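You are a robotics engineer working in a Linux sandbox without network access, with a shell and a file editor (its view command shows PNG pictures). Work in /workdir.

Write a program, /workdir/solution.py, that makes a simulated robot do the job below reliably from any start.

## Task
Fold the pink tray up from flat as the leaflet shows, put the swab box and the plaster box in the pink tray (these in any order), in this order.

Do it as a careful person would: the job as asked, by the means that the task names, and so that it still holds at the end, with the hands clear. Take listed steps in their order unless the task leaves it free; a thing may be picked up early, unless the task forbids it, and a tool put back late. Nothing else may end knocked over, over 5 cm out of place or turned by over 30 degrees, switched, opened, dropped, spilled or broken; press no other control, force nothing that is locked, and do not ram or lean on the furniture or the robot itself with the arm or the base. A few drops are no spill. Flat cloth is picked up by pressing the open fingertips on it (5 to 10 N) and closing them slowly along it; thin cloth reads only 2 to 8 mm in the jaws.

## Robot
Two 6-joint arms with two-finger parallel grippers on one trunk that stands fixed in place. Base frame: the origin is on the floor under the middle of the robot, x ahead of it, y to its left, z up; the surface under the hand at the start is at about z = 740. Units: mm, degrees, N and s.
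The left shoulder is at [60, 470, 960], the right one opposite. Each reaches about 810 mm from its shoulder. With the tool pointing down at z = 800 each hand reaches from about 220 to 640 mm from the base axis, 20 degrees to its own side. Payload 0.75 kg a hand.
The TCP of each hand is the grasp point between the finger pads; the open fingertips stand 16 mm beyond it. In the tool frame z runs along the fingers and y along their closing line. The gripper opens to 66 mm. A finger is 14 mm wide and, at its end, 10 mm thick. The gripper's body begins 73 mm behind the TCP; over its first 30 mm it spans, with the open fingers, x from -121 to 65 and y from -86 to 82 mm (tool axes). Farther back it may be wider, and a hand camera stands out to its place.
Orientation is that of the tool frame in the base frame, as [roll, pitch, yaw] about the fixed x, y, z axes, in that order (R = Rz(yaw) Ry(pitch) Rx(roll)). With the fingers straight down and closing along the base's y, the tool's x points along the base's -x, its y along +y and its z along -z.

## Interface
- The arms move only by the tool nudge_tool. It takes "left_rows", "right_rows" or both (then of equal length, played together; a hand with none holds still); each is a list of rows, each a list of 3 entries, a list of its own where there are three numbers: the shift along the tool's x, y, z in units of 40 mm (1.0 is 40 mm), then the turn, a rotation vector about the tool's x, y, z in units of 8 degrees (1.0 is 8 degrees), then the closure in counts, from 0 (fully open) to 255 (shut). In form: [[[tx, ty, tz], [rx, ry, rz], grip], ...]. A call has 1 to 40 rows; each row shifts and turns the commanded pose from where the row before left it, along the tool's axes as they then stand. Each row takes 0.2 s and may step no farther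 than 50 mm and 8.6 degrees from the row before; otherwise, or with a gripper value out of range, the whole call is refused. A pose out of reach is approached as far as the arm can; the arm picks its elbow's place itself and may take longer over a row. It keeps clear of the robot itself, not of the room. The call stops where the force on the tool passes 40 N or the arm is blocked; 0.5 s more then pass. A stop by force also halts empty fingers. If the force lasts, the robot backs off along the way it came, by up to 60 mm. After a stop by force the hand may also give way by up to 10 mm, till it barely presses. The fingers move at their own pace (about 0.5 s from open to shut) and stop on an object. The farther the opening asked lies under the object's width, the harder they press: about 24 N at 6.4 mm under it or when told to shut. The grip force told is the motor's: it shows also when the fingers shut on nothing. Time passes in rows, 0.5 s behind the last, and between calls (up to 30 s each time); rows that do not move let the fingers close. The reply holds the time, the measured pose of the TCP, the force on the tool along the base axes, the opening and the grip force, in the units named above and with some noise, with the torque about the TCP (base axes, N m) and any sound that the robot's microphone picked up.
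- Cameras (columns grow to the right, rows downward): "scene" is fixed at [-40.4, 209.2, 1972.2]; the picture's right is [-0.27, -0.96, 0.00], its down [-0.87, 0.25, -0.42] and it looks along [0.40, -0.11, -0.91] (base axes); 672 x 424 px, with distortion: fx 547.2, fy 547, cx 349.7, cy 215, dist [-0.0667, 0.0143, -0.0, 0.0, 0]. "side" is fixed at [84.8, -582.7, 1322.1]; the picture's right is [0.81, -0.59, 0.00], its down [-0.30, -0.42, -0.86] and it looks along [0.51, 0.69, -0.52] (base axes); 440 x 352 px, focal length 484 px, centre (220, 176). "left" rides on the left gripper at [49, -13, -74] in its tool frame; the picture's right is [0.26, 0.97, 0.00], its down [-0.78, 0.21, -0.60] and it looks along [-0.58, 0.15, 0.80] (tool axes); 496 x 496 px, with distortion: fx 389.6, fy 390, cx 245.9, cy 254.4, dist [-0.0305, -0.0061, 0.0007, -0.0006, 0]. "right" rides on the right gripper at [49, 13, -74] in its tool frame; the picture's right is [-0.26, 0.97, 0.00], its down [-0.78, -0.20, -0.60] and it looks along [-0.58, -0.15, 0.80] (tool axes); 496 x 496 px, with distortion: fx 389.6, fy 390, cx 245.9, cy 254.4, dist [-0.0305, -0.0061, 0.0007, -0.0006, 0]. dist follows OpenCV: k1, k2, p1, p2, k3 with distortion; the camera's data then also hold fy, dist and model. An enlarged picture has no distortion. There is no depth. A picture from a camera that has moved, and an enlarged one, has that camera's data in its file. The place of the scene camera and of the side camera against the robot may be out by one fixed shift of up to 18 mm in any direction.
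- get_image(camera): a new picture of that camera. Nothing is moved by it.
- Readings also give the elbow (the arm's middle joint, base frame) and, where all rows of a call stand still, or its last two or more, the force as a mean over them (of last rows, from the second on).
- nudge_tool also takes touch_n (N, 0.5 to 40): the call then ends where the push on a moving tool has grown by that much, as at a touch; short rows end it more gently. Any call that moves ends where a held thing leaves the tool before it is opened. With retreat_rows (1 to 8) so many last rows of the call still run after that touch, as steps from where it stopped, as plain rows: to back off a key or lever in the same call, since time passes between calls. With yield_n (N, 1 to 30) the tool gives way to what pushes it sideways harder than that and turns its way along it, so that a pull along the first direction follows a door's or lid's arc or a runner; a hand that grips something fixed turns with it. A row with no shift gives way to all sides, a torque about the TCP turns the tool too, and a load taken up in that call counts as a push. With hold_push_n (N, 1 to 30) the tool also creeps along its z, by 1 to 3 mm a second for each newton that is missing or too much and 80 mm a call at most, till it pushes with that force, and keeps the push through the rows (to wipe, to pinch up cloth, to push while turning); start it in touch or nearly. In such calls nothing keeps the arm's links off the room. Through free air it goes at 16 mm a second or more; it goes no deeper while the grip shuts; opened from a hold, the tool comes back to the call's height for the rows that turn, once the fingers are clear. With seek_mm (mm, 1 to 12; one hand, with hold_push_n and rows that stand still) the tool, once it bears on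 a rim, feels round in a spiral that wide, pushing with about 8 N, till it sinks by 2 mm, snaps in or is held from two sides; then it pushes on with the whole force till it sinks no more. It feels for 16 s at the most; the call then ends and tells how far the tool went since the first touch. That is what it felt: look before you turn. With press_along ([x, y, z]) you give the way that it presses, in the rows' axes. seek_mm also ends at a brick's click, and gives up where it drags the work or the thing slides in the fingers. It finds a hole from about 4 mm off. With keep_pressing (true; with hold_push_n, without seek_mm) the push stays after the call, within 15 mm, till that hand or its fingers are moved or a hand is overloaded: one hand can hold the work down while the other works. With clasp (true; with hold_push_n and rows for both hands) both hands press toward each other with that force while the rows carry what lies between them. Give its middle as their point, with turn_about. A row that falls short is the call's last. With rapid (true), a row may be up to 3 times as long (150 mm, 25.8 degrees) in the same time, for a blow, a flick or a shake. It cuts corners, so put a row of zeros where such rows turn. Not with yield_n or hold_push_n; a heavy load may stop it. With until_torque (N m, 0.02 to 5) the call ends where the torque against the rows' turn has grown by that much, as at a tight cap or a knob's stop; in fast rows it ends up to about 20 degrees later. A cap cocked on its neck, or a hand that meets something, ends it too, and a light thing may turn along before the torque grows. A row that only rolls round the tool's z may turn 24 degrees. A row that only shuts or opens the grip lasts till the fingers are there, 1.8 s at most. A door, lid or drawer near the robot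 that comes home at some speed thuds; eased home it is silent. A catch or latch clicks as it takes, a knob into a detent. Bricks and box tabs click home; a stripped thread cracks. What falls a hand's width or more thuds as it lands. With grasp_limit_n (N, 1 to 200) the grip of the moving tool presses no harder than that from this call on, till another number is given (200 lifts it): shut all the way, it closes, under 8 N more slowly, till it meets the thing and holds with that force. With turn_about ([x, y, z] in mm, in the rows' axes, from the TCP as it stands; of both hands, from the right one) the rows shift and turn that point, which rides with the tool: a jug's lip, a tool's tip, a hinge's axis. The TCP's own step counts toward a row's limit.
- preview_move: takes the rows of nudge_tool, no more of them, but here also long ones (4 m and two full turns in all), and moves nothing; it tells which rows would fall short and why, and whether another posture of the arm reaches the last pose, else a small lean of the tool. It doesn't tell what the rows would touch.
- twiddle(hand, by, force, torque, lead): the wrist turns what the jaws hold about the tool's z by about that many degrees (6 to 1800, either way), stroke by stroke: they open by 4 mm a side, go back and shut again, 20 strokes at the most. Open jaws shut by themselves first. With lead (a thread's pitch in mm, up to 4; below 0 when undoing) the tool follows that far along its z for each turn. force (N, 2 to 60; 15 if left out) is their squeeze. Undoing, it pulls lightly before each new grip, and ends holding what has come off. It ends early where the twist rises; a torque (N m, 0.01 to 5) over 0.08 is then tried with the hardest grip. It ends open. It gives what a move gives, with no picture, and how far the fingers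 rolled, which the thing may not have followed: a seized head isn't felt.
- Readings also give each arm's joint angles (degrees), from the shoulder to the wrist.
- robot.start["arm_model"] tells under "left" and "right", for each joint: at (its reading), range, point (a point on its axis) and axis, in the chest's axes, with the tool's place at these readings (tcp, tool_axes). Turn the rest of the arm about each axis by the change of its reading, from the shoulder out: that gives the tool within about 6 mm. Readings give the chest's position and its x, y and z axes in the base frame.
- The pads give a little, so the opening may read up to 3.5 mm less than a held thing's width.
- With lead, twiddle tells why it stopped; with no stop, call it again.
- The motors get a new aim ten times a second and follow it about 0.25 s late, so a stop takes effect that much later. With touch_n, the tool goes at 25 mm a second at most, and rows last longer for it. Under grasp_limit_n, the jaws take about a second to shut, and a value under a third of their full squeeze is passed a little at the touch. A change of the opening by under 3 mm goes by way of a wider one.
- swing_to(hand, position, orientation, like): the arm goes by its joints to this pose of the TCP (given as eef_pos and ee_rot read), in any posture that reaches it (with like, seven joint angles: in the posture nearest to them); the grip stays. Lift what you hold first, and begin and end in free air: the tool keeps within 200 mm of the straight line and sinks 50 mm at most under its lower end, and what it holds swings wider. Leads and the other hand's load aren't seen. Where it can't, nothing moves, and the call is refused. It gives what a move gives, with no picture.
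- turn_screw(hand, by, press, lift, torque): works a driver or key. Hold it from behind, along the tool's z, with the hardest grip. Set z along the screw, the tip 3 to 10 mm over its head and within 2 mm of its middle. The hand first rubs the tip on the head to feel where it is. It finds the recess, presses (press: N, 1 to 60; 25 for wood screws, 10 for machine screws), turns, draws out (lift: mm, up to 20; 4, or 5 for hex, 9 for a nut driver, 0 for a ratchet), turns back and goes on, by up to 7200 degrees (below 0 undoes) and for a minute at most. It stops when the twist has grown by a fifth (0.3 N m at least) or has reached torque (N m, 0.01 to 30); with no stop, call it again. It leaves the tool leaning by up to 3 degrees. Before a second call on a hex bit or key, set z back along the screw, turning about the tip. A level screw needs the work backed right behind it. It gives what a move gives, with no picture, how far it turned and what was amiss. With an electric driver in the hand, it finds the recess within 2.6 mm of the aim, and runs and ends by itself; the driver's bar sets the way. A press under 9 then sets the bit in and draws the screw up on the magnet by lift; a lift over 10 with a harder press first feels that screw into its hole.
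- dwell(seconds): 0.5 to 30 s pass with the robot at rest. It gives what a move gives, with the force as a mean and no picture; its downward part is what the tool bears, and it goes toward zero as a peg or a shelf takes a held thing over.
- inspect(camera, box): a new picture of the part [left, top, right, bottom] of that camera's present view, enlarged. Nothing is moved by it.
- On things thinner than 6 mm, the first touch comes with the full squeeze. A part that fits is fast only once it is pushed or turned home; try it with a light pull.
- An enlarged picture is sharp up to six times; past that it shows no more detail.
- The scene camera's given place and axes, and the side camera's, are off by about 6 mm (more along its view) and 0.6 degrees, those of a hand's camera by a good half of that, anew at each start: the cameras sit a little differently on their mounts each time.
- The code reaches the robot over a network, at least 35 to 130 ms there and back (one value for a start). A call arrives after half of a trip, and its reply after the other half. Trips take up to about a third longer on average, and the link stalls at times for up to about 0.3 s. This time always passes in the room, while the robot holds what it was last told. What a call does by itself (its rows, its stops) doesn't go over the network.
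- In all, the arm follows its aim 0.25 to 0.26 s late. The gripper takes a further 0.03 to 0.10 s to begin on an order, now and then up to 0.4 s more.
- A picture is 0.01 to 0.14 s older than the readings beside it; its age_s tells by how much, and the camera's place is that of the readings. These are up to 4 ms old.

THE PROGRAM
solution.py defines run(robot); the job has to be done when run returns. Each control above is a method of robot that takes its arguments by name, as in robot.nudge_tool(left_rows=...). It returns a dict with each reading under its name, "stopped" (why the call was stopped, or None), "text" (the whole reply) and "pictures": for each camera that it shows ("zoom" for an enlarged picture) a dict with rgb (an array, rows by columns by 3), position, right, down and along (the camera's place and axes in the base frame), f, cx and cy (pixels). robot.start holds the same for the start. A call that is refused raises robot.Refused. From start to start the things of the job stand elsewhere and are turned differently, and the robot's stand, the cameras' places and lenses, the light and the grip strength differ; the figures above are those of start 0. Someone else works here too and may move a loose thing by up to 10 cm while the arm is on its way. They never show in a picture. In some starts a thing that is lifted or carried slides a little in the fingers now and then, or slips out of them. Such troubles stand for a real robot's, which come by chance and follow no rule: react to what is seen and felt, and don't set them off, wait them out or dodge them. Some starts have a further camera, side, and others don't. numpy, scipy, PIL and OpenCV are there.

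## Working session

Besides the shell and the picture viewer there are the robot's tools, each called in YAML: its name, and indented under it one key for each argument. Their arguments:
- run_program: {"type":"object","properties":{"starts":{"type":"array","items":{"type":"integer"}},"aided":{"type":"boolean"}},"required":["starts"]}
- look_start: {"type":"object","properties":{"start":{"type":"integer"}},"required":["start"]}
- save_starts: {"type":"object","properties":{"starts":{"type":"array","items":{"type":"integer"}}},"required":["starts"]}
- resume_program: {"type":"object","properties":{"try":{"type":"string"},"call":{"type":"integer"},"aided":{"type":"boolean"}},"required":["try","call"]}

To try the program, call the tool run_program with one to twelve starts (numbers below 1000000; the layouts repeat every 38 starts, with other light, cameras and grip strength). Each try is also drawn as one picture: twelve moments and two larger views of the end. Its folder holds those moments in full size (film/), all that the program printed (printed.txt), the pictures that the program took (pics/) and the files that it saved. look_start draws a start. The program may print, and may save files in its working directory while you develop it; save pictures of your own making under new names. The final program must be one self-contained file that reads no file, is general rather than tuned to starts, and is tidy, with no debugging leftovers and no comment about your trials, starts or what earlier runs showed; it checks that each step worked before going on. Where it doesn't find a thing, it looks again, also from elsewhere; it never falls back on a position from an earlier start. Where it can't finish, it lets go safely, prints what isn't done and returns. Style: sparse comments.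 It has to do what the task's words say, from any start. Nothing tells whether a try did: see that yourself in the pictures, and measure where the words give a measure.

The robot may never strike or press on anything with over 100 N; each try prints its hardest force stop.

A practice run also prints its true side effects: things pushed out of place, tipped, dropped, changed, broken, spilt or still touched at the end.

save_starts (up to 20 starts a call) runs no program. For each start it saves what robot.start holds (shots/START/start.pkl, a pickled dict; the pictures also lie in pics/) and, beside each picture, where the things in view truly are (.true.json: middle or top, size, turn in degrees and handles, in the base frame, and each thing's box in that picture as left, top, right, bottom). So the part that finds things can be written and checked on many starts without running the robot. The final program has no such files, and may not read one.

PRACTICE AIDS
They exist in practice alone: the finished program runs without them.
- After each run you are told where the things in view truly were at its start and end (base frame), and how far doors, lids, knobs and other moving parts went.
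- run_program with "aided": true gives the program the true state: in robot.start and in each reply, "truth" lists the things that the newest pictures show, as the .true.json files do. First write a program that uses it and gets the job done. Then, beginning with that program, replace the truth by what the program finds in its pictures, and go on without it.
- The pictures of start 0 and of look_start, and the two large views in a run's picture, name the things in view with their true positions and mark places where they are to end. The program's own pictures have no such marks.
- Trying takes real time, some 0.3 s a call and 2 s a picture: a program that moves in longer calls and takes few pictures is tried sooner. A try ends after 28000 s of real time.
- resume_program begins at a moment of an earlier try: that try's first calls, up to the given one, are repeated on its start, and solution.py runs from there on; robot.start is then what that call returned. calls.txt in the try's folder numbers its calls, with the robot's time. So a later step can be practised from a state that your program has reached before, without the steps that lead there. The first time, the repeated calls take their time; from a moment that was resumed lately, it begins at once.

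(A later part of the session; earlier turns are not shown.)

run_program:
  starts: [268,273,274,359,362,363,366,367,368,369,370,371]
  aided: true

```text
start 268: the program ran to its end; ended at 1093 s after 415 calls; force stops 1, the hardest at 40 N; side effects: none; picture: runs/068_start268/film.png
truly, at the start (base frame, mm): pink tray middle [371.0, 73.0, 741.0], turned -122.0 degrees; swab box middle [528.0, -28.0, 758.0], turned 172.0 degrees; pink tray inside top [374.0, 70.0, 742.0], turned -122.0 degrees; plaster box middle [536.0, -208.0, 758.0], turned -13.0 degrees; sale burst middle [480.0, 325.0, 812.0], turned -90.0 degrees; pink tray left front ear middle [360.0, 214.0, 741.0], turned to 0.0 degrees (shut 90.0, open 0.0); pink tray left outer wall middle [431.0, 170.0, 741.0], turned to 0.0 degrees (shut 90.0, open 0.0); pink tray left wall top middle [444.0, 192.0, 741.0], turned to 0.0 degrees (shut 90.0, open 0.0); pink tray left inner wall middle [457.0, 214.0, 741.0], turned to 0.0 degrees (shut 90.0, open 0.0); pink tray front wall middle [299.0, 117.0, 741.0], turned to 0.0 degrees (shut 90.0, open 0.0); figure two tile middle [287.0, 352.0, 776.0], turned -90.0 degrees; pink tray left back ear middle [502.0, 127.0, 741.0], turned to 0.0 degrees (shut 90.0, open 0.0); pink tray back wall middle [443.0, 28.0, 741.0], turned to -0.0 degrees (shut 90.0, open 0.0); pink tray right inner wall middle [284.0, -69.0, 741.0], turned to 0.0 degrees (shut 90.0, open 0.0); pink tray right back ear middle [381.0, -69.0, 741.0], turned to 0.0 degrees (shut 90.0, open 0.0); pink tray right wall top middle [297.0, -47.0, 741.0], turned to 0.0 degrees (shut 90.0, open 0.0)
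truly, at the end (base frame, mm): pink tray middle [403.0, -33.0, 741.0], turned -87.0 degrees; swab box middle [403.0, -2.0, 760.0], turned 93.0 degrees; pink tray inside top [407.0, -33.0, 742.0], turned -87.0 degrees; plaster box middle [407.0, -74.0, 760.0], turned 94.0 degrees; figure seven tile middle [287.0, 419.0, 776.0], turned -90.0 degrees; figure two tile middle [287.0, 352.0, 776.0], turned -90.0 degrees; figure zero tile middle [287.0, 487.0, 776.0], turned -90.0 degrees; yellow lane ticket middle [287.0, -502.0, 766.0], turned -90.0 degrees; black travel pack middle [427.0, -420.0, 776.0], turned 94.0 degrees; black lane ticket middle [287.0, -577.0, 766.0], turned -90.0 degrees; sale burst middle [480.0, 325.0, 812.0], turned -90.0 degrees; figure rail middle [392.0, 520.0, 759.0], turned -88.0 degrees; yellow travel pack middle [422.0, -535.0, 776.0], turned -85.0 degrees; white travel pack middle [532.0, -420.0, 776.0], turned -87.0 degrees; sign foot middle [507.0, 520.0, 754.0], turned -90.0 degrees; blue travel pack middle [527.0, -535.0, 776.0], turned -94.0 degrees
truly, parts that move: pink tray left front ear turns from 90 (shut) to 0 (open) degrees: 0 at the start, -75.4 to 165 on the way, 89.5 at the end; pink tray left outer wall turns from 90 (shut) to 0 (open) degrees: 0 at the start, 0 to 90.5 on the way, 89.4 at the end; pink tray left wall top turns from 90 (shut) to 0 (open) degrees: 0 at the start, 0 to 103.7 on the way, 88 at the end; pink tray left inner wall turns from 90 (shut) to 0 (open) degrees: 0 at the start, -0.1 to 108.1 on the way, 92.3 at the end; pink tray front wall turns from 90 (shut) to 0 (open) degrees: 0 at the start, 0 to 163.5 on the way, 87.8 at the end; pink tray left back ear turns from 90 (shut) to 0 (open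) degrees: 0 at the start, -72.7 to 168.7 on the way, 89.5 at the end; pink tray back wall turns from 90 (shut) to 0 (open) degrees: -0 at the start, -0 to 162.3 on the way, 87.6 at the end; pink tray right inner wall turns from 90 (shut) to 0 (open) degrees: 0 at the start, -1.3 to 107.6 on the way, 91.1 at the end

start 273: the program ran to its end; ended at 1138 s after 416 calls; force stops 0; side effects: none; picture: runs/068_start273/film.png
truly, at the start (base frame, mm): pink tray middle [367.0, -144.0, 741.0], turned -101.0 degrees; swab box middle [546.0, 101.0, 758.0], turned 156.0 degrees; pink tray inside top [371.0, -144.0, 742.0], turned -101.0 degrees; plaster box middle [548.0, -116.0, 758.0], turned -57.0 degrees; pink tray left inner wall middle [398.0, 19.0, 741.0], turned to 0.0 degrees (shut 90.0, open 0.0); pink tray left wall top middle [394.0, -6.0, 741.0], turned to 0.0 degrees (shut 90.0, open 0.0); pink tray left front ear middle [307.0, -15.0, 741.0], turned to 0.0 degrees (shut 90.0, open 0.0); pink tray left outer wall middle [389.0, -31.0, 741.0], turned to 0.0 degrees (shut 90.0, open 0.0); pink tray right outer wall middle [346.0, -256.0, 741.0], turned to 0.0 degrees (shut 90.0, open 0.0); pink tray right wall top middle [341.0, -282.0, 741.0], turned to 0.0 degrees (shut 90.0, open 0.0); pink tray right back ear middle [428.0, -272.0, 741.0], turned to 0.0 degrees (shut 90.0, open 0.0); pink tray right inner wall middle [336.0, -307.0, 741.0], turned to 0.0 degrees (shut 90.0, open 0.0); pink tray right front ear middle [264.0, -241.0, 741.0], turned to 0.0 degrees (shut 90.0, open 0.0); pink tray back wall middle [451.0, -160.0, 741.0], turned to -0.0 degrees (shut 90.0, open 0.0); pink tray front wall middle [284.0, -128.0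, 741.0], turned to 0.0 degrees (shut 90.0, open 0.0); sale burst middle [480.0, 325.0, 812.0], turned -90.0 degrees
truly, at the end (base frame, mm): pink tray middle [410.0, -47.0, 741.0], turned -88.0 degrees; swab box middle [412.0, -12.0, 760.0], turned -88.0 degrees; pink tray inside top [414.0, -47.0, 742.0], turned -88.0 degrees; plaster box middle [407.0, -83.0, 760.0], turned -88.0 degrees; figure seven tile middle [287.0, 419.0, 776.0], turned -90.0 degrees; figure two tile middle [287.0, 352.0, 776.0], turned -90.0 degrees; figure zero tile middle [287.0, 487.0, 776.0], turned -90.0 degrees; yellow lane ticket middle [287.0, -502.0, 766.0], turned -90.0 degrees; black travel pack middle [427.0, -420.0, 776.0], turned 94.0 degrees; sale burst middle [480.0, 325.0, 812.0], turned -90.0 degrees; figure rail middle [392.0, 520.0, 759.0], turned -88.0 degrees; black lane ticket middle [287.0, -577.0, 766.0], turned -90.0 degrees; yellow travel pack middle [422.0, -535.0, 776.0], turned -85.0 degrees; white travel pack middle [532.0, -420.0, 776.0], turned -87.0 degrees; sign foot middle [507.0, 520.0, 754.0], turned -90.0 degrees; blue travel pack middle [527.0, -535.0, 776.0], turned -94.0 degrees
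truly, parts that move: pink tray left inner wall turns from 90 (shut) to 0 (open) degrees: 0 at the start, -0.1 to 107.8 on the way, 92.7 at the end; pink tray left wall top turns from 90 (shut) to 0 (open) degrees: 0 at the start, 0 to 102.6 on the way, 87.6 at the end; pink tray left front ear turns from 90 (shut) to 0 (open) degrees: 0 at the start, -74.5 to 164.6 on the way, 89.5 at the end; pink tray left outer wall turns from 90 (shut) to 0 (open) degrees: 0 at the start, 0 to 90.3 on the way, 89.4 at the end; pink tray right outer wall turns from 90 (shut) to 0 (open) degrees: 0 at the start, 0 to 90.6 on the way, 89.4 at the end; pink tray right wall top turns from 90 (shut) to 0 (open) degrees: 0 at the start, 0 to 104.5 on the way, 87.8 at the end; pink tray right back ear turns from 90 (shut) to 0 (open) degrees: 0 at the start, -71.8 to 170.1 on the way, 89.5 at the end; pink tray right inner wall turns from 90 (shut) to 0 (open) degrees: 0 at the start, -1.5 to 108.5 on the way, 91.3 at the end

start 274: the program ran to its end; ended at 1169 s after 425 calls; force stops 2, the hardest at 40 N; side effects: none; picture: runs/068_start274/film.png
truly, at the start (base frame, mm): pink tray middle [354.0, 76.0, 741.0], turned -81.0 degrees; swab box middle [545.0, 64.0, 758.0], turned 47.0 degrees; pink tray inside top [358.0, 76.0, 742.0], turned -81.0 degrees; plaster box middle [553.0, -143.0, 758.0], turned 126.0 degrees; pink tray left outer wall middle [336.0, 189.0, 741.0], turned to 0.0 degrees (shut 90.0, open 0.0); pink tray left wall top middle [332.0, 214.0, 741.0], turned to 0.0 degrees (shut 90.0, open 0.0); pink tray left front ear middle [254.0, 176.0, 741.0], turned to 0.0 degrees (shut 90.0, open 0.0); pink tray front wall middle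 [271.0, 62.0, 741.0], turned to 0.0 degrees (shut 90.0, open 0.0); pink tray left inner wall middle [328.0, 239.0, 741.0], turned to 0.0 degrees (shut 90.0, open 0.0); pink tray left back ear middle [418.0, 203.0, 741.0], turned to 0.0 degrees (shut 90.0, open 0.0); pink tray right inner wall middle [381.0, -88.0, 741.0], turned to 0.0 degrees (shut 90.0, open 0.0); pink tray back wall middle [438.0, 89.0, 741.0], turned to -0.0 degrees (shut 90.0, open 0.0); pink tray right wall top middle [376.0, -63.0, 741.0], turned to 0.0 degrees (shut 90.0, open 0.0); sale burst middle [479.0, 325.0, 812.0], turned -90.0 degrees; pink tray right outer wall middle [372.0, -37.0, 741.0], turned to 0.0 degrees (shut 90.0, open 0.0); pink tray right front ear middle [290.0, -51.0, 741.0], turned to 0.0 degrees (shut 90.0, open 0.0)
truly, at the end (base frame, mm): pink tray middle [410.0, -37.0, 741.0], turned -89.0 degrees; swab box middle [415.0, -2.0, 760.0], turned 91.0 degrees; pink tray inside top [414.0, -37.0, 742.0], turned -89.0 degrees; plaster box middle [411.0, -75.0, 760.0], turned 91.0 degrees; figure seven tile middle [286.0, 420.0, 776.0], turned -90.0 degrees; figure two tile middle [286.0, 353.0, 776.0], turned -90.0 degrees; figure zero tile middle [286.0, 487.0, 776.0], turned -90.0 degrees; yellow lane ticket middle [287.0, -502.0, 766.0], turned -90.0 degrees; black travel pack middle [427.0, -420.0, 776.0], turned 94.0 degrees; sale burst middle [479.0, 325.0, 812.0], turned -90.0 degrees; figure rail middle [392.0, 520.0, 759.0], turned -88.0 degrees; black lane ticket middle [287.0, -577.0, 766.0], turned -90.0 degrees; yellow travel pack middle [422.0, -535.0, 776.0], turned -85.0 degrees; white travel pack middle [532.0, -420.0, 776.0], turned -87.0 degrees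; sign foot middle [507.0, 520.0, 754.0], turned -90.0 degrees; blue travel pack middle [527.0, -535.0, 776.0], turned -94.0 degrees
truly, parts that move: pink tray left outer wall turns from 90 (shut) to 0 (open) degrees: 0 at the start, 0 to 90.5 on the way, 89.4 at the end; pink tray left wall top turns from 90 (shut) to 0 (open) degrees: 0 at the start, 0 to 103.7 on the way, 88.6 at the end; pink tray left front ear turns from 90 (shut) to 0 (open) degrees: 0 at the start, -74.3 to 167.5 on the way, 89.5 at the end; pink tray front wall turns from 90 (shut) to 0 (open) degrees: 0 at the start, 0 to 163 on the way, 87.5 at the end; pink tray left inner wall turns from 90 (shut) to 0 (open) degrees: 0 at the start, -0.6 to 108.7 on the way, 91.8 at the end; pink tray left back ear turns from 90 (shut) to 0 (open) degrees: 0 at the start, -72.4 to 165.8 on the way, 89.5 at the end; pink tray right inner wall turns from 90 (shut) to 0 (open) degrees: 0 at the start, -1.6 to 102.6 on the way, 90.9 at the end; pink tray back wall turns from 90 (shut) to 0 (open) degrees: -0 at the start, -0 to 162.2 on the way, 87.8 at the end

start 359: the program ran to its end; ended at 1001 s after 374 calls; force stops 0; side effects: none; picture: runs/068_start359/film.png
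truly, at the start (base frame, mm): pink tray middle [338.0, 67.0, 741.0], turned -93.0 degrees; swab box middle [541.0, 120.0, 758.0], turned -21.0 degrees; pink tray inside top [342.0, 67.0, 742.0], turned -93.0 degrees; plaster box middle [519.0, -92.0, 758.0], turned -67.0 degrees; pink tray right inner wall middle [329.0, -99.0, 741.0], turned to 0.0 degrees (shut 90.0, open 0.0); pink tray right wall top middle [330.0, -73.0, 741.0], turned to 0.0 degrees (shut 90.0, open 0.0); pink tray right outer wall middle [331.0, -48.0, 741.0], turned to 0.0 degrees (shut 90.0, open 0.0); pink tray right back ear middle [414.0, -53.0, 741.0], turned to 0.0 degrees (shut 90.0, open 0.0); pink tray right front ear middle [248.0, -44.0, 741.0], turned to 0.0 degrees (shut 90.0, open 0.0); pink tray left outer wall middle [344.0, 181.0, 741.0], turned to 0.0 degrees (shut 90.0, open 0.0); black travel pack middle [427.0, -270.0, 776.0], turned 94.0 degrees; pink tray left wall top middle [345.0, 207.0, 741.0], turned to 0.0 degrees (shut 90.0, open 0.0); pink tray left front ear middle [261.0, 186.0, 741.0], turned to 0.0 degrees (shut 90.0, open 0.0); pink tray left inner wall middle [347.0, 232.0, 741.0], turned to 0.0 degrees (shut 90.0, open 0.0); pink tray front wall middle [253.0, 71.0, 741.0], turned to 0.0 degrees (shut 90.0, open 0.0); pink tray left back ear middle [427.0, 177.0, 741.0], turned to 0.0 degrees (shut 90.0, open 0.0)
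truly, at the end (base frame, mm): pink tray middle [405.0, 47.0, 741.0], turned -94.0 degrees; swab box middle [411.0, 79.0, 760.0], turned -95.0 degrees; pink tray inside top [409.0, 46.0, 742.0], turned -94.0 degrees; plaster box middle [403.0, 8.0, 760.0], turned -94.0 degrees; yellow lane ticket middle [287.0, -353.0, 766.0], turned -90.0 degrees; black lane ticket middle [287.0, -428.0, 766.0], turned -90.0 degrees; figure two tile middle [287.0, 502.0, 776.0], turned -90.0 degrees; figure seven tile middle [287.0, 569.0, 776.0], turned -90.0 degrees; yellow travel pack middle [422.0, -385.0, 776.0], turned -85.0 degrees; sale burst middle [480.0, 475.0, 812.0], turned -90.0 degrees; black travel pack middle [427.0, -270.0, 776.0], turned 94.0 degrees; figure zero tile middle [287.0, 637.0, 776.0], turned -90.0 degrees; blue travel pack middle [527.0, -385.0, 776.0], turned -94.0 degrees; white travel pack middle [532.0, -270.0, 776.0], turned -87.0 degrees; figure rail middle [392.0, 670.0, 759.0], turned -88.0 degrees; pink tray left front ear middle [376.0, 138.0, 765.0], turned to 89.5 degrees (shut 90.0, open 0.0)
truly, parts that move: pink tray right inner wall turns from 90 (shut) to 0 (open) degrees: 0 at the start, -0.6 to 109 on the way, 91.1 at the end; pink tray right wall top turns from 90 (shut) to 0 (open) degrees: 0 at the start, 0 to 103.3 on the way, 89.3 at the end; pink tray right outer wall turns from 90 (shut) to 0 (open) degrees: 0 at the start, 0 to 90.5 on the way, 89.4 at the end; pink tray right back ear turns from 90 (shut) to 0 (open) degrees: 0 at the start, -72.6 to 169.8 on the way, 89.5 at the end; pink tray right front ear turns from 90 (shut) to 0 (open) degrees: 0 at the start, -73.1 to 168.2 on the way, 89.5 at the end; pink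 tray left outer wall turns from 90 (shut) to 0 (open) degrees: 0 at the start, -0.1 to 90.6 on the way, 89.4 at the end; pink tray left wall top turns from 90 (shut) to 0 (open) degrees: 0 at the start, 0 to 104.4 on the way, 88.1 at the end; pink tray left front ear turns from 90 (shut) to 0 (open) degrees: 0 at the start, -73.1 to 170.1 on the way, 89.5 at the end

start 362: the program ran to its end; ended at 1044 s after 392 calls; force stops 0; side effects: ps black back tipped; ps black back was pushed out of place; picture: runs/068_start362/film.png
truly, at the start (base frame, mm): pink tray middle [408.0, 102.0, 741.0], turned -80.0 degrees; swab box middle [543.0, 122.0, 759.0], turned 175.0 degrees; pink tray inside top [412.0, 102.0, 742.0], turned -80.0 degrees; plaster box middle [526.0, -83.0, 759.0], turned 62.0 degrees; pink tray right front ear middle [346.0, -26.0, 741.0], turned to -0.0 degrees (shut 90.0, open 0.0); pink tray right inner wall middle [436.0, -62.0, 741.0], turned to -0.0 degrees (shut 90.0, open 0.0); pink tray right wall top middle [432.0, -37.0, 741.0], turned to -0.0 degrees (shut 90.0, open 0.0); pink tray right outer wall middle [427.0, -11.0, 741.0], turned to -0.0 degrees (shut 90.0, open 0.0); pink tray front wall middle [324.0, 87.0, 741.0], turned to -0.0 degrees (shut 90.0, open 0.0); pink tray right back ear middle [509.0, 3.0, 741.0], turned to 0.0 degrees (shut 90.0, open 0.0); black travel pack middle [427.0, -320.0, 776.0], turned 94.0 degrees; pink tray left front ear middle [306.0, 201.0, 741.0], turned to -0.0 degrees (shut 90.0, open 0.0); pink tray left outer wall middle [388.0, 214.0, 741.0], turned to 0.0 degrees (shut 90.0, open 0.0); pink tray left wall top middle [384.0, 240.0, 741.0], turned to -0.0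 degrees (shut 90.0, open 0.0); pink tray left inner wall middle [379.0, 265.0, 741.0], turned to -0.0 degrees (shut 90.0, open 0.0); pink tray back wall middle [491.0, 116.0, 741.0], turned to -0.0 degrees (shut 90.0, open 0.0)
truly, at the end (base frame, mm): pink tray middle [409.0, -47.0, 741.0], turned -88.0 degrees; swab box middle [406.0, -10.0, 760.0], turned -90.0 degrees; pink tray inside top [413.0, -47.0, 742.0], turned -88.0 degrees; plaster box middle [405.0, -84.0, 760.0], turned 92.0 degrees; figure two tile middle [286.0, 453.0, 776.0], turned -90.0 degrees; yellow lane ticket middle [287.0, -402.0, 766.0], turned -90.0 degrees; black lane ticket middle [287.0, -477.0, 766.0], turned -90.0 degrees; figure seven tile middle [286.0, 520.0, 776.0], turned -90.0 degrees; yellow travel pack middle [422.0, -435.0, 776.0], turned -85.0 degrees; sale burst middle [479.0, 425.0, 812.0], turned -90.0 degrees; black travel pack middle [485.0, -362.0, 762.0], turned 111.0 degrees; blue travel pack middle [530.0, -444.0, 776.0], turned -93.0 degrees; figure rail middle [392.0, 620.0, 759.0], turned -88.0 degrees; pink tray right front ear middle [376.0, -137.0, 764.0], turned to 89.5 degrees (shut 90.0, open 0.0); white travel pack middle [555.0, -317.0, 776.0], turned -111.0 degrees; pink tray right wall top middle [411.0, -136.0, 788.0], turned to 89.5 degrees (shut 90.0, open 0.0)
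truly, parts that move: pink tray right front ear turns from 90 (shut) to 0 (open) degrees: -0 at the start, -76.1 to 168.3 on the way, 89.5 at the end; pink tray right inner wall turns from 90 (shut) to 0 (open) degrees: -0 at the start, -2.9 to 108.6 on the way, 90.2 at the end; pink tray right wall top turns from 90 (shut) to 0 (open) degrees: -0 at the start, -0.1 to 104.6 on the way, 89.5 at the end; pink tray right outer wall turns from 90 (shut) to 0 (open) degrees: -0 at the start, -0 to 90.6 on the way, 89.4 at the end; pink tray front wall turns from 90 (shut) to 0 (open) degrees: -0 at the start, -0 to 163.9 on the way, 88 at the end; pink tray right back ear turns from 90 (shut) to 0 (open) degrees: 0 at the start, -72.7 to 167.6 on the way, 89.5 at the end; pink tray left front ear turns from 90 (shut) to 0 (open) degrees: -0 at the start, -76.1 to 162 on the way, 89.5 at the end; pink tray left outer wall turns from 90 (shut) to 0 (open) degrees: 0 at the start, 0 to 90.5 on the way, 89.4 at the end

start 363: the program ran to its end; ended at 945 s after 347 calls; force stops 2, the hardest at 40 N; side effects: none; picture: runs/068_start363/film.png
truly, at the start (base frame, mm): pink tray middle [314.0, 29.0, 741.0], turned 85.0 degrees; swab box middle [542.0, -38.0, 758.0], turned 85.0 degrees; pink tray inside top [310.0, 30.0, 742.0], turned 85.0 degrees; plaster box middle [554.0, -220.0, 758.0], turned 5.0 degrees; pink tray left inner wall middle [298.0, -136.0, 741.0], turned to 0.0 degrees (shut 90.0, open 0.0); pink tray left front ear middle [386.0, -93.0, 741.0], turned to 0.0 degrees (shut 90.0, open 0.0); pink tray left wall top middle [301.0, -110.0, 741.0], turned to 0.0 degrees (shut 90.0, open 0.0); pink tray right outer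 wall middle [325.0, 143.0, 741.0], turned to 0.0 degrees (shut 90.0, open 0.0); pink tray left outer wall middle [303.0, -85.0, 741.0], turned to 0.0 degrees (shut 90.0, open 0.0); pink tray right wall top middle [327.0, 169.0, 741.0], turned to 0.0 degrees (shut 90.0, open 0.0); pink tray right inner wall middle [330.0, 194.0, 741.0], turned to 0.0 degrees (shut 90.0, open 0.0); pink tray right front ear middle [408.0, 136.0, 741.0], turned to 0.0 degrees (shut 90.0, open 0.0); pink tray right back ear middle [242.0, 152.0, 741.0], turned to 0.0 degrees (shut 90.0, open 0.0); pink tray front wall middle [398.0, 21.0, 741.0], turned to 0.0 degrees (shut 90.0, open 0.0); pink tray back wall middle [230.0, 37.0, 741.0], turned to -0.0 degrees (shut 90.0, open 0.0); pink tray left back ear middle [221.0, -77.0, 741.0], turned to 0.0 degrees (shut 90.0, open 0.0)
truly, at the end (base frame, mm): pink tray middle [405.0, -20.0, 741.0], turned 89.0 degrees; swab box middle [401.0, 11.0, 760.0], turned 90.0 degrees; pink tray inside top [401.0, -20.0, 742.0], turned 89.0 degrees; plaster box middle [406.0, -62.0, 760.0], turned -90.0 degrees; figure seven tile middle [286.0, 420.0, 776.0], turned -90.0 degrees; figure two tile middle [286.0, 353.0, 776.0], turned -90.0 degrees; figure zero tile middle [286.0, 487.0, 776.0], turned -90.0 degrees; black travel pack middle [427.0, -420.0, 776.0], turned 94.0 degrees; yellow lane ticket middle [287.0, -502.0, 766.0], turned -90.0 degrees; sale burst middle [479.0, 325.0, 812.0], turned -90.0 degrees; figure rail middle [392.0, 520.0, 759.0], turned -88.0 degrees; yellow travel pack middle [422.0, -535.0, 776.0], turned -85.0 degrees; black lane ticket middle [287.0, -577.0, 766.0], turned -90.0 degrees; white travel pack middle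 [532.0, -420.0, 776.0], turned -87.0 degrees; sign foot middle [507.0, 520.0, 754.0], turned -90.0 degrees; blue travel pack middle [527.0, -535.0, 776.0], turned -94.0 degrees
truly, parts that move: pink tray left inner wall turns from 90 (shut) to 0 (open) degrees: 0 at the start, -0.1 to 97.2 on the way, 91.2 at the end; pink tray left front ear turns from 90 (shut) to 0 (open) degrees: 0 at the start, -73.9 to 169.7 on the way, 89.5 at the end; pink tray left wall top turns from 90 (shut) to 0 (open) degrees: 0 at the start, 0 to 104.7 on the way, 87.9 at the end; pink tray right outer wall turns from 90 (shut) to 0 (open) degrees: 0 at the start, 0 to 90.5 on the way, 89.4 at the end; pink tray left outer wall turns from 90 (shut) to 0 (open) degrees: 0 at the start, 0 to 90.6 on the way, 89.4 at the end; pink tray right wall top turns from 90 (shut) to 0 (open) degrees: 0 at the start, 0 to 103.7 on the way, 88.1 at the end; pink tray right inner wall turns from 90 (shut) to 0 (open) degrees: 0 at the start, -0.1 to 102.2 on the way, 92.3 at the end; pink tray right front ear turns from 90 (shut) to 0 (open) degrees: 0 at the start, -73.9 to 167.5 on the way, 89.5 at the end

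start 366: the program ran to its end; ended at 894 s after 318 calls; force stops 0; side effects: none; picture: runs/068_start366/film.png
truly, at the start (base frame, mm): pink tray middle [382.0, 10.0, 741.0], turned -110.0 degrees; swab box middle [553.0, 126.0, 759.0], turned 99.0 degrees; pink tray inside top [386.0, 8.0, 742.0], turned -110.0 degrees; plaster box middle [550.0, -156.0, 758.0], turned 138.0 degrees; pink tray right outer wall middle [343.0, -98.0, 741.0], turned to 0.0 degrees (shut 90.0, open 0.0); pink tray right wall top middle [334.0, -122.0, 741.0], turned to 0.0 degrees (shut 90.0, open 0.0); pink tray right inner wall middle [326.0, -146.0, 741.0], turned to 0.0 degrees (shut 90.0, open 0.0); pink tray right front ear middle [265.0, -70.0, 741.0], turned to 0.0 degrees (shut 90.0, open 0.0); pink tray right back ear middle [421.0, -127.0, 741.0], turned to 0.0 degrees (shut 90.0, open 0.0); pink tray left front ear middle [343.0, 146.0, 741.0], turned to 0.0 degrees (shut 90.0, open 0.0); pink tray left outer wall middle [421.0, 117.0, 741.0], turned to 0.0 degrees (shut 90.0, open 0.0); pink tray front wall middle [302.0, 38.0, 741.0], turned to -0.0 degrees (shut 90.0, open 0.0); pink tray left wall top middle [430.0, 141.0, 741.0], turned to 0.0 degrees (shut 90.0, open 0.0); pink tray left inner wall middle [438.0, 165.0, 741.0], turned to 0.0 degrees (shut 90.0, open 0.0); pink tray back wall middle [461.0, -19.0, 741.0], turned to -0.0 degrees (shut 90.0, open 0.0); black travel pack middle [427.0, -320.0, 776.0], turned 94.0 degrees
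truly, at the end (base frame, mm): pink tray middle [395.0, 42.0, 741.0], turned -94.0 degrees; swab box middle [398.0, 76.0, 760.0], turned 85.0 degrees; pink tray inside top [399.0, 42.0, 742.0], turned -94.0 degrees; plaster box middle [395.0, 3.0, 760.0], turned -94.0 degrees; figure two tile middle [287.0, 452.0, 776.0], turned -90.0 degrees; yellow lane ticket middle [287.0, -402.0, 766.0], turned -90.0 degrees; black lane ticket middle [287.0, -478.0, 766.0], turned -90.0 degrees; figure seven tile middle [287.0, 519.0, 776.0], turned -90.0 degrees; yellow travel pack middle [422.0, -435.0, 776.0], turned -85.0 degrees; sale burst middle [480.0, 425.0, 812.0], turned -90.0 degrees; black travel pack middle [427.0, -320.0, 776.0], turned 94.0 degrees; figure rail middle [392.0, 620.0, 759.0], turned -88.0 degrees; blue travel pack middle [527.0, -435.0, 776.0], turned -94.0 degrees; white travel pack middle [532.0, -320.0, 776.0], turned -87.0 degrees; pink tray left front ear middle [367.0, 133.0, 764.0], turned to 89.5 degrees (shut 90.0, open 0.0); pink tray left wall top middle [402.0, 131.0, 788.0], turned to 88.5 degrees (shut 90.0, open 0.0)
truly, parts that move: pink tray right outer wall turns from 90 (shut) to 0 (open) degrees: 0 at the start, 0 to 90.5 on the way, 89.4 at the end; pink tray right wall top turns from 90 (shut) to 0 (open) degrees: 0 at the start, 0 to 102.8 on the way, 88.8 at the end; pink tray right inner wall turns from 90 (shut) to 0 (open) degrees: 0 at the start, -0.3 to 107.8 on the way, 91.6 at the end; pink tray right front ear turns from 90 (shut) to 0 (open) degrees: 0 at the start, -75.5 to 162.5 on the way, 89.5 at the end; pink tray right back ear turns from 90 (shut) to 0 (open) degrees: 0 at the start, -72.1 to 172 on the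 way, 89.5 at the end; pink tray left front ear turns from 90 (shut) to 0 (open) degrees: 0 at the start, -75.5 to 168 on the way, 89.5 at the end; pink tray left outer wall turns from 90 (shut) to 0 (open) degrees: 0 at the start, 0 to 90.6 on the way, 89.4 at the end; pink tray front wall turns from 90 (shut) to 0 (open) degrees: -0 at the start, -0 to 163.5 on the way, 88.1 at the end

start 367: the program ran to its end; ended at 1045 s after 405 calls; force stops 0; side effects: none; picture: runs/068_start367/film.png
truly, at the start (base frame, mm): pink tray middle [353.0, 67.0, 741.0], turned 59.0 degrees; swab box middle [557.0, 129.0, 758.0], turned 161.0 degrees; pink tray inside top [349.0, 69.0, 742.0], turned 59.0 degrees; plaster box middle [488.0, -119.0, 758.0], turned -97.0 degrees; sale burst middle [480.0, 425.0, 812.0], turned -90.0 degrees; pink tray right inner wall middle [439.0, 209.0, 741.0], turned to 0.0 degrees (shut 90.0, open 0.0); pink tray right wall top middle [426.0, 187.0, 741.0], turned to 0.0 degrees (shut 90.0, open 0.0); pink tray right outer wall middle [412.0, 165.0, 741.0], turned to 0.0 degrees (shut 90.0, open 0.0); pink tray right back ear middle [341.0, 209.0, 741.0], turned to 0.0 degrees (shut 90.0, open 0.0); pink tray right front ear middle [484.0, 123.0, 741.0], turned to 0.0 degrees (shut 90.0, open 0.0); figure two tile middle [287.0, 452.0, 776.0], turned -90.0 degrees; pink tray left inner wall middle [267.0, -74.0, 741.0], turned to 0.0 degrees (shut 90.0, open 0.0); pink tray left wall top middle [280.0, -53.0, 741.0], turned to 0.0 degrees (shut 90.0, open 0.0); pink tray left outer wall middle [294.0, -31.0, 741.0], turned to 0.0 degrees (shut 90.0, open 0.0); pink tray left front ear middle [364.0, -74.0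, 741.0], turned to 0.0 degrees (shut 90.0, open 0.0); pink tray back wall middle [281.0, 111.0, 741.0], turned to -0.0 degrees (shut 90.0, open 0.0)
truly, at the end (base frame, mm): pink tray middle [405.0, 57.0, 741.0], turned 86.0 degrees; swab box middle [410.0, 93.0, 760.0], turned -95.0 degrees; pink tray inside top [401.0, 57.0, 742.0], turned 86.0 degrees; plaster box middle [402.0, 19.0, 760.0], turned -93.0 degrees; yellow lane ticket middle [287.0, -402.0, 766.0], turned -90.0 degrees; figure two tile middle [287.0, 452.0, 776.0], turned -90.0 degrees; black lane ticket middle [287.0, -478.0, 766.0], turned -90.0 degrees; yellow travel pack middle [422.0, -435.0, 776.0], turned -85.0 degrees; figure seven tile middle [287.0, 519.0, 776.0], turned -90.0 degrees; sale burst middle [480.0, 425.0, 812.0], turned -90.0 degrees; black travel pack middle [427.0, -320.0, 776.0], turned 94.0 degrees; figure zero tile middle [287.0, 587.0, 776.0], turned -90.0 degrees; blue travel pack middle [527.0, -435.0, 776.0], turned -94.0 degrees; white travel pack middle [532.0, -320.0, 776.0], turned -87.0 degrees; figure rail middle [392.0, 620.0, 759.0], turned -88.0 degrees; pink tray right back ear middle [376.0, 148.0, 765.0], turned to 89.5 degrees (shut 90.0, open 0.0)
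truly, parts that move: pink tray right inner wall turns from 90 (shut) to 0 (open) degrees: 0 at the start, -1.6 to 108.3 on the way, 92.1 at the end; pink tray right wall top turns from 90 (shut) to 0 (open) degrees: 0 at the start, 0 to 103.9 on the way, 87.6 at the end; pink tray right outer wall turns from 90 (shut) to 0 (open) degrees: 0 at the start, 0 to 90.6 on the way, 89.4 at the end; pink tray right back ear turns from 90 (shut) to 0 (open) degrees: 0 at the start, -73.7 to 171.5 on the way, 89.5 at the end; pink tray right front ear turns from 90 (shut) to 0 (open) degrees: 0 at the start, -73.5 to 168.2 on the way, 89.5 at the end; pink tray left inner wall turns from 90 (shut) to 0 (open) degrees: 0 at the start, 0 to 108.2 on the way, 91.8 at the end; pink tray left wall top turns from 90 (shut) to 0 (open) degrees: 0 at the start, 0 to 103.5 on the way, 88.6 at the end; pink tray left outer wall turns from 90 (shut) to 0 (open) degrees: 0 at the start, -0.1 to 90.6 on the way, 89.4 at the end

start 368: the program ran to its end; ended at 986 s after 365 calls; force stops 0; side effects: none; picture: runs/068_start368/film.png
truly, at the start (base frame, mm): pink tray middle [366.0, 109.0, 741.0], turned -53.0 degrees; swab box middle [545.0, 125.0, 758.0], turned -59.0 degrees; pink tray inside top [370.0, 111.0, 742.0], turned -53.0 degrees; plaster box middle [507.0, -159.0, 758.0], turned -20.0 degrees; sale burst middle [479.0, 425.0, 812.0], turned -90.0 degrees; pink tray right front ear middle [369.0, -33.0, 741.0], turned to 0.0 degrees (shut 90.0, open 0.0); pink tray left back ear middle [364.0, 250.0, 741.0], turned to 0.0 degrees (shut 90.0, open 0.0); pink tray back wall middle [434.0, 160.0, 741.0], turned to -0.0 degrees (shut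 90.0, open 0.0); pink tray right wall top middle [451.0, -3.0, 741.0], turned to 0.0 degrees (shut 90.0, open 0.0); pink tray right inner wall middle [466.0, -24.0, 741.0], turned to 0.0 degrees (shut 90.0, open 0.0); pink tray right outer wall middle [435.0, 17.0, 741.0], turned to 0.0 degrees (shut 90.0, open 0.0); figure two tile middle [286.0, 453.0, 776.0], turned -90.0 degrees; pink tray front wall middle [299.0, 58.0, 741.0], turned to 0.0 degrees (shut 90.0, open 0.0); pink tray left outer wall middle [298.0, 200.0, 741.0], turned to 0.0 degrees (shut 90.0, open 0.0); pink tray left wall top middle [282.0, 221.0, 741.0], turned to 0.0 degrees (shut 90.0, open 0.0); black travel pack middle [427.0, -320.0, 776.0], turned 94.0 degrees
truly, at the end (base frame, mm): pink tray middle [422.0, 58.0, 741.0], turned -91.0 degrees; swab box middle [421.0, 96.0, 760.0], turned 88.0 degrees; pink tray inside top [426.0, 58.0, 742.0], turned -91.0 degrees; plaster box middle [423.0, 22.0, 760.0], turned -91.0 degrees; figure two tile middle [286.0, 453.0, 776.0], turned -90.0 degrees; yellow lane ticket middle [287.0, -402.0, 766.0], turned -90.0 degrees; black lane ticket middle [287.0, -477.0, 766.0], turned -90.0 degrees; figure seven tile middle [286.0, 520.0, 776.0], turned -90.0 degrees; yellow travel pack middle [422.0, -435.0, 776.0], turned -85.0 degrees; sale burst middle [479.0, 425.0, 812.0], turned -90.0 degrees; black travel pack middle [427.0, -320.0, 776.0], turned 94.0 degrees; figure zero tile middle [286.0, 587.0, 776.0], turned -90.0 degrees; blue travel pack middle [527.0, -435.0, 776.0], turned -94.0 degrees; white travel pack middle [532.0, -320.0, 776.0], turned -87.0 degrees; figure rail middle [392.0, 620.0, 759.0], turned -88.0 degrees; pink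 tray left front ear middle [388.0, 147.0, 764.0], turned to 89.5 degrees (shut 90.0, open 0.0)
truly, parts that move: pink tray right front ear turns from 90 (shut) to 0 (open) degrees: 0 at the start, -74.6 to 164.2 on the way, 89.5 at the end; pink tray left back ear turns from 90 (shut) to 0 (open) degrees: 0 at the start, -73.1 to 169.6 on the way, 89.5 at the end; pink tray back wall turns from 90 (shut) to 0 (open) degrees: -0 at the start, -0 to 162.4 on the way, 88 at the end; pink tray right wall top turns from 90 (shut) to 0 (open) degrees: 0 at the start, 0 to 104 on the way, 88.5 at the end; pink tray right inner wall turns from 90 (shut) to 0 (open) degrees: 0 at the start, -0.1 to 107.2 on the way, 91.9 at the end; pink tray right outer wall turns from 90 (shut) to 0 (open) degrees: 0 at the start, 0 to 90.6 on the way, 89.4 at the end; pink tray front wall turns from 90 (shut) to 0 (open) degrees: 0 at the start, 0 to 163.1 on the way, 87.5 at the end; pink tray left outer wall turns from 90 (shut) to 0 (open) degrees: 0 at the start, 0 to 90.6 on the way, 89.4 at the end

start 369: the program ran to its end; ended at 966 s after 335 calls; force stops 0; side effects: none; picture: runs/068_start369/film.png
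truly, at the start (base frame, mm): pink tray middle [382.0, 91.0, 741.0], turned -83.0 degrees; swab box middle [536.0, 254.0, 758.0], turned 89.0 degrees; pink tray inside top [386.0, 92.0, 742.0], turned -83.0 degrees; plaster box middle [570.0, 6.0, 758.0], turned -3.0 degrees; pink tray left inner wall middle [360.0, 256.0, 741.0], turned to 0.0 degrees (shut 90.0, open 0.0); sale burst middle [479.0, 425.0, 812.0], turned -90.0 degrees; pink tray left wall top middle [364.0, 230.0, 741.0], turned to 0.0 degrees (shut 90.0, open 0.0); pink tray right front ear middle [314.0, -33.0, 741.0], turned to 0.0 degrees (shut 90.0, open 0.0); pink tray left outer wall middle [367.0, 205.0, 741.0], turned to 0.0 degrees (shut 90.0, open 0.0); pink tray left front ear middle [285.0, 195.0, 741.0], turned to 0.0 degrees (shut 90.0, open 0.0); pink tray left back ear middle [449.0, 216.0, 741.0], turned to 0.0 degrees (shut 90.0, open 0.0); pink tray right wall top middle [400.0, -48.0, 741.0], turned to 0.0 degrees (shut 90.0, open 0.0); pink tray right inner wall middle [403.0, -73.0, 741.0], turned to 0.0 degrees (shut 90.0, open 0.0); pink tray right outer wall middle [396.0, -22.0, 741.0], turned to 0.0 degrees (shut 90.0, open 0.0); pink tray front wall middle [298.0, 80.0, 741.0], turned to 0.0 degrees (shut 90.0, open 0.0); figure two tile middle [286.0, 453.0, 776.0], turned -90.0 degrees
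truly, at the end (base frame, mm): pink tray middle [399.0, 60.0, 741.0], turned -89.0 degrees; swab box middle [404.0, 98.0, 760.0], turned 90.0 degrees; pink tray inside top [403.0, 60.0, 742.0], turned -89.0 degrees; plaster box middle [405.0, 24.0, 760.0], turned -89.0 degrees; yellow lane ticket middle [287.0, -402.0, 766.0], turned -90.0 degrees; black lane ticket middle [287.0, -477.0, 766.0], turned -90.0 degrees; yellow travel pack middle [422.0, -435.0, 776.0], turned -85.0 degrees; black travel pack middle [427.0, -320.0, 776.0], turned 94.0 degrees; sale burst middle [479.0, 425.0, 812.0], turned -90.0 degrees; blue travel pack middle [527.0, -435.0, 776.0], turned -94.0 degrees; white travel pack middle [532.0, -320.0, 776.0], turned -87.0 degrees; figure rail middle [392.0, 620.0, 759.0], turned -88.0 degrees; pink tray left wall top middle [397.0, 149.0, 788.0], turned to 86.7 degrees (shut 90.0, open 0.0); pink tray left front ear middle [362.0, 148.0, 764.0], turned to 89.5 degrees (shut 90.0, open 0.0); pink tray left outer wall middle [397.0, 151.0, 765.0], turned to 89.4 degrees (shut 90.0, open 0.0); pink tray left inner wall middle [397.0, 146.0, 765.0], turned to 92.5 degrees (shut 90.0, open 0.0)
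truly, parts that move: pink tray left inner wall turns from 90 (shut) to 0 (open) degrees: 0 at the start, -1.6 to 109 on the way, 92.5 at the end; pink tray left wall top turns from 90 (shut) to 0 (open) degrees: 0 at the start, 0 to 104.6 on the way, 86.7 at the end; pink tray right front ear turns from 90 (shut) to 0 (open) degrees: 0 at the start, -74.6 to 162.7 on the way, 89.5 at the end; pink tray left outer wall turns from 90 (shut) to 0 (open) degrees: 0 at the start, 0 to 90.6 on the way, 89.4 at the end; pink tray left front ear turns from 90 (shut) to 0 (open) degrees: 0 at the start, -74.6 to 166.5 on the way, 89.5 at the end; pink tray left back ear turns from 90 (shut) to 0 (open) degrees: 0 at the start, -72.4 to 170.9 on the way, 89.5 at the end; pink tray right wall top turns from 90 (shut) to 0 (open) degrees: 0 at the start, 0 to 103.1 on the way, 88.6 at the end; pink tray right inner wall turns from 90 (shut) to 0 (open) degrees: 0 at the start, -1.4 to 108.5 on the way, 91.9 at the end

start 370: the program ran to its end; ended at 1053 s after 389 calls; force stops 0; side effects: none; picture: runs/068_start370/film.png
truly, at the start (base frame, mm): pink tray middle [417.0, -59.0, 741.0], turned -58.0 degrees; swab box middle [613.0, 89.0, 758.0], turned -171.0 degrees; pink tray inside top [420.0, -57.0, 742.0], turned -58.0 degrees; plaster box middle [599.0, -103.0, 759.0], turned 59.0 degrees; pink tray right front ear middle [406.0, -201.0, 741.0], turned to 0.0 degrees (shut 90.0, open 0.0); pink tray front wall middle [345.0, -103.0, 741.0], turned to -0.0 degrees (shut 90.0, open 0.0); pink tray right outer wall middle [477.0, -157.0, 741.0], turned to 0.0 degrees (shut 90.0, open 0.0); pink tray right wall top middle [490.0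, -179.0, 741.0], turned to 0.0 degrees (shut 90.0, open 0.0); pink tray right inner wall middle [504.0, -200.0, 741.0], turned to 0.0 degrees (shut 90.0, open 0.0); pink tray right back ear middle [548.0, -114.0, 741.0], turned to -0.0 degrees (shut 90.0, open 0.0); pink tray left front ear middle [286.0, -4.0, 741.0], turned to -0.0 degrees (shut 90.0, open 0.0); pink tray back wall middle [489.0, -15.0, 741.0], turned to -0.0 degrees (shut 90.0, open 0.0); pink tray left outer wall middle [357.0, 38.0, 741.0], turned to 0.0 degrees (shut 90.0, open 0.0); pink tray left wall top middle [344.0, 60.0, 741.0], turned to 0.0 degrees (shut 90.0, open 0.0); figure zero tile middle [337.0, 437.0, 776.0], turned -90.0 degrees; pink tray left inner wall middle [330.0, 82.0, 741.0], turned to 0.0 degrees (shut 90.0, open 0.0)
truly, at the end (base frame, mm): pink tray middle [398.0, -32.0, 741.0], turned -90.0 degrees; swab box middle [397.0, 0.0, 760.0], turned -89.0 degrees; pink tray inside top [402.0, -32.0, 742.0], turned -90.0 degrees; plaster box middle [400.0, -74.0, 760.0], turned 91.0 degrees; figure seven tile middle [337.0, 369.0, 776.0], turned -90.0 degrees; figure two tile middle [337.0, 302.0, 776.0], turned -90.0 degrees; yellow lane ticket middle [337.0, -552.0, 766.0], turned -90.0 degrees; figure rail middle [442.0, 470.0, 759.0], turned -88.0 degrees; black travel pack middle [477.0, -470.0, 776.0], turned 94.0 degrees; black lane ticket middle [337.0, -628.0, 766.0], turned -90.0 degrees; sale burst middle [530.0, 275.0, 812.0], turned -90.0 degrees; yellow travel pack middle [472.0, -585.0, 776.0], turned -85.0 degrees; pink tray right wall top middle [399.0, -121.0, 788.0], turned to 87.6 degrees (shut 90.0, open 0.0); pink tray right front ear middle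 [364.0, -121.0, 764.0], turned to 89.5 degrees (shut 90.0, open 0.0); pink tray right outer wall middle [399.0, -123.0, 765.0], turned to 89.4 degrees (shut 90.0, open 0.0); sign foot middle [557.0, 470.0, 754.0], turned -90.0 degrees
truly, parts that move: pink tray right front ear turns from 90 (shut) to 0 (open) degrees: 0 at the start, -75 to 169.5 on the way, 89.5 at the end; pink tray front wall turns from 90 (shut) to 0 (open) degrees: -0 at the start, -0 to 163.3 on the way, 88.1 at the end; pink tray right outer wall turns from 90 (shut) to 0 (open) degrees: 0 at the start, 0 to 90.6 on the way, 89.4 at the end; pink tray right wall top turns from 90 (shut) to 0 (open) degrees: 0 at the start, 0 to 104.7 on the way, 87.6 at the end; pink tray right inner wall turns from 90 (shut) to 0 (open) degrees: 0 at the start, -1.6 to 107.8 on the way, 91.9 at the end; pink tray right back ear turns from 90 (shut) to 0 (open) degrees: -0 at the start, -73.5 to 167.9 on the way, 89.5 at the end; pink tray left front ear turns from 90 (shut) to 0 (open) degrees: -0 at the start, -75 to 167.4 on the way, 89.5 at the end; pink tray back wall turns from 90 (shut) to 0 (open) degrees: -0 at the start, -0.1 to 162.6 on the way, 88.2 at the end

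start 371: the program ran to its end; ended at 1091 s after 418 calls; force stops 0; side effects: none; picture: runs/068_start371/film.png
truly, at the start (base frame, mm): pink tray middle [401.0, 109.0, 741.0], turned -109.0 degrees; swab box middle [558.0, 20.0, 758.0], turned -12.0 degrees; pink tray inside top [404.0, 108.0, 742.0], turned -109.0 degrees; plaster box middle [517.0, 282.0, 760.0], turned -180.0 degrees; sale burst middle [480.0, 425.0, 812.0], turned -90.0 degrees; pink tray left inner wall middle [455.0, 265.0, 741.0], turned to -0.0 degrees (shut 90.0, open 0.0); pink tray left wall top middle [447.0, 241.0, 741.0], turned to -0.0 degrees (shut 90.0, open 0.0); pink tray left outer wall middle [438.0, 217.0, 741.0], turned to -0.0 degrees (shut 90.0, open 0.0); pink tray left front ear middle [360.0, 245.0, 741.0], turned to -0.0 degrees (shut 90.0, open 0.0); pink tray left back ear middle [517.0, 190.0, 741.0], turned to 0.0 degrees (shut 90.0, open 0.0); figure two tile middle [287.0, 452.0, 776.0], turned -90.0 degrees; black lane ticket middle [287.0, -478.0, 766.0], turned -90.0 degrees; yellow travel pack middle [422.0, -435.0, 776.0], turned -85.0 degrees; figure seven tile middle [287.0, 519.0, 776.0], turned -90.0 degrees; pink tray front wall middle [321.0, 137.0, 741.0], turned to -0.0 degrees (shut 90.0, open 0.0); pink tray back wall middle [481.0, 81.0, 741.0], turned to 0.0 degrees (shut 90.0, open 0.0)
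truly, at the end (base frame, mm): pink tray middle [404.0, 47.0, 741.0], turned -92.0 degrees; swab box middle [401.0, 16.0, 760.0], turned -92.0 degrees; pink tray inside top [408.0, 47.0, 742.0], turned -92.0 degrees; plaster box middle [409.0, 89.0, 760.0], turned -94.0 degrees; figure two tile middle [287.0, 452.0, 776.0], turned -90.0 degrees; yellow lane ticket middle [287.0, -402.0, 766.0], turned -90.0 degrees; figure seven tile middle [287.0, 519.0, 776.0], turned -90.0 degrees; black lane ticket middle [287.0, -478.0, 766.0], turned -90.0 degrees; sale burst middle [480.0, 425.0, 812.0], turned -90.0 degrees; yellow travel pack middle [422.0, -435.0, 776.0], turned -85.0 degrees; black travel pack middle [427.0, -320.0, 776.0], turned 94.0 degrees; figure zero tile middle [287.0, 587.0, 776.0], turned -90.0 degrees; figure rail middle [392.0, 620.0, 759.0], turned -88.0 degrees; blue travel pack middle [527.0, -435.0, 776.0], turned -94.0 degrees; white travel pack middle [532.0, -320.0, 776.0], turned -87.0 degrees; pink tray left front ear middle [373.0, 137.0, 764.0], turned to 89.5 degrees (shut 90.0, open 0.0)
truly, parts that move: pink tray left inner wall turns from 90 (shut) to 0 (open) degrees: -0 at the start, -1.6 to 108 on the way, 90.4 at the end; pink tray left wall top turns from 90 (shut) to 0 (open) degrees: -0 at the start, -0.1 to 103.8 on the way, 89.1 at the end; pink tray left outer wall turns from 90 (shut) to 0 (open) degrees: -0 at the start, -0 to 90.6 on the way, 89.4 at the end; pink tray left front ear turns from 90 (shut) to 0 (open) degrees: -0 at the start, -75.3 to 168.3 on the way, 89.5 at the end; pink tray left back ear turns from 90 (shut) to 0 (open) degrees: 0 at the start, -71.9 to 170.3 on the way, 89.5 at the end; pink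 tray front wall turns from 90 (shut) to 0 (open) degrees: -0 at the start, -0 to 163.4 on the way, 88.1 at the end; pink tray back wall turns from 90 (shut) to 0 (open) degrees: 0 at the start, 0 to 162 on the way, 87.1 at the end; pink tray right front ear turns from 90 (shut) to 0 (open) degrees: -0 at the start, -75.3 to 164 on the way, 89.5 at the end
```

```bash
cd /workdir && python3 tools/brief.py 068 362; cat runs/068_start362/printed.txt | head -40
```

```text
## 362: bench [376 -23 -90] right  slide_box(plaster R 1) slide_box(plaster R 0) drag() drag() lift_wall(R -1 12 FW^61) fold_wall(R -1) lift_wall(R 1 4 BW^68) fold_wall(R 1) ears straighten(R) lift_flap(R 9 ROW^27 RWT^33 RIW^14) {roll_flap: the flap does not rise with the finger} roll_flap(R FAILED)@259 {roll_flap: the flap does not rise with the finger} roll_flap(R FAILED)@275 <307 click, click> roll_flap(R ROW^91 RWT^105 RIW^109)@291 lift_flap(L 9 LOW^15 LWT^47 LIW^15) <342 click, click> roll_flap(L LOW^90 LWT^104 LIW^108)@326 pack(plaster R 1 5 38) pack(swab L 1 10 -38) {The tray is folded and holds both boxes.} {END calls 392 t1044 real 1709 cpu 96 clicks 4}
```

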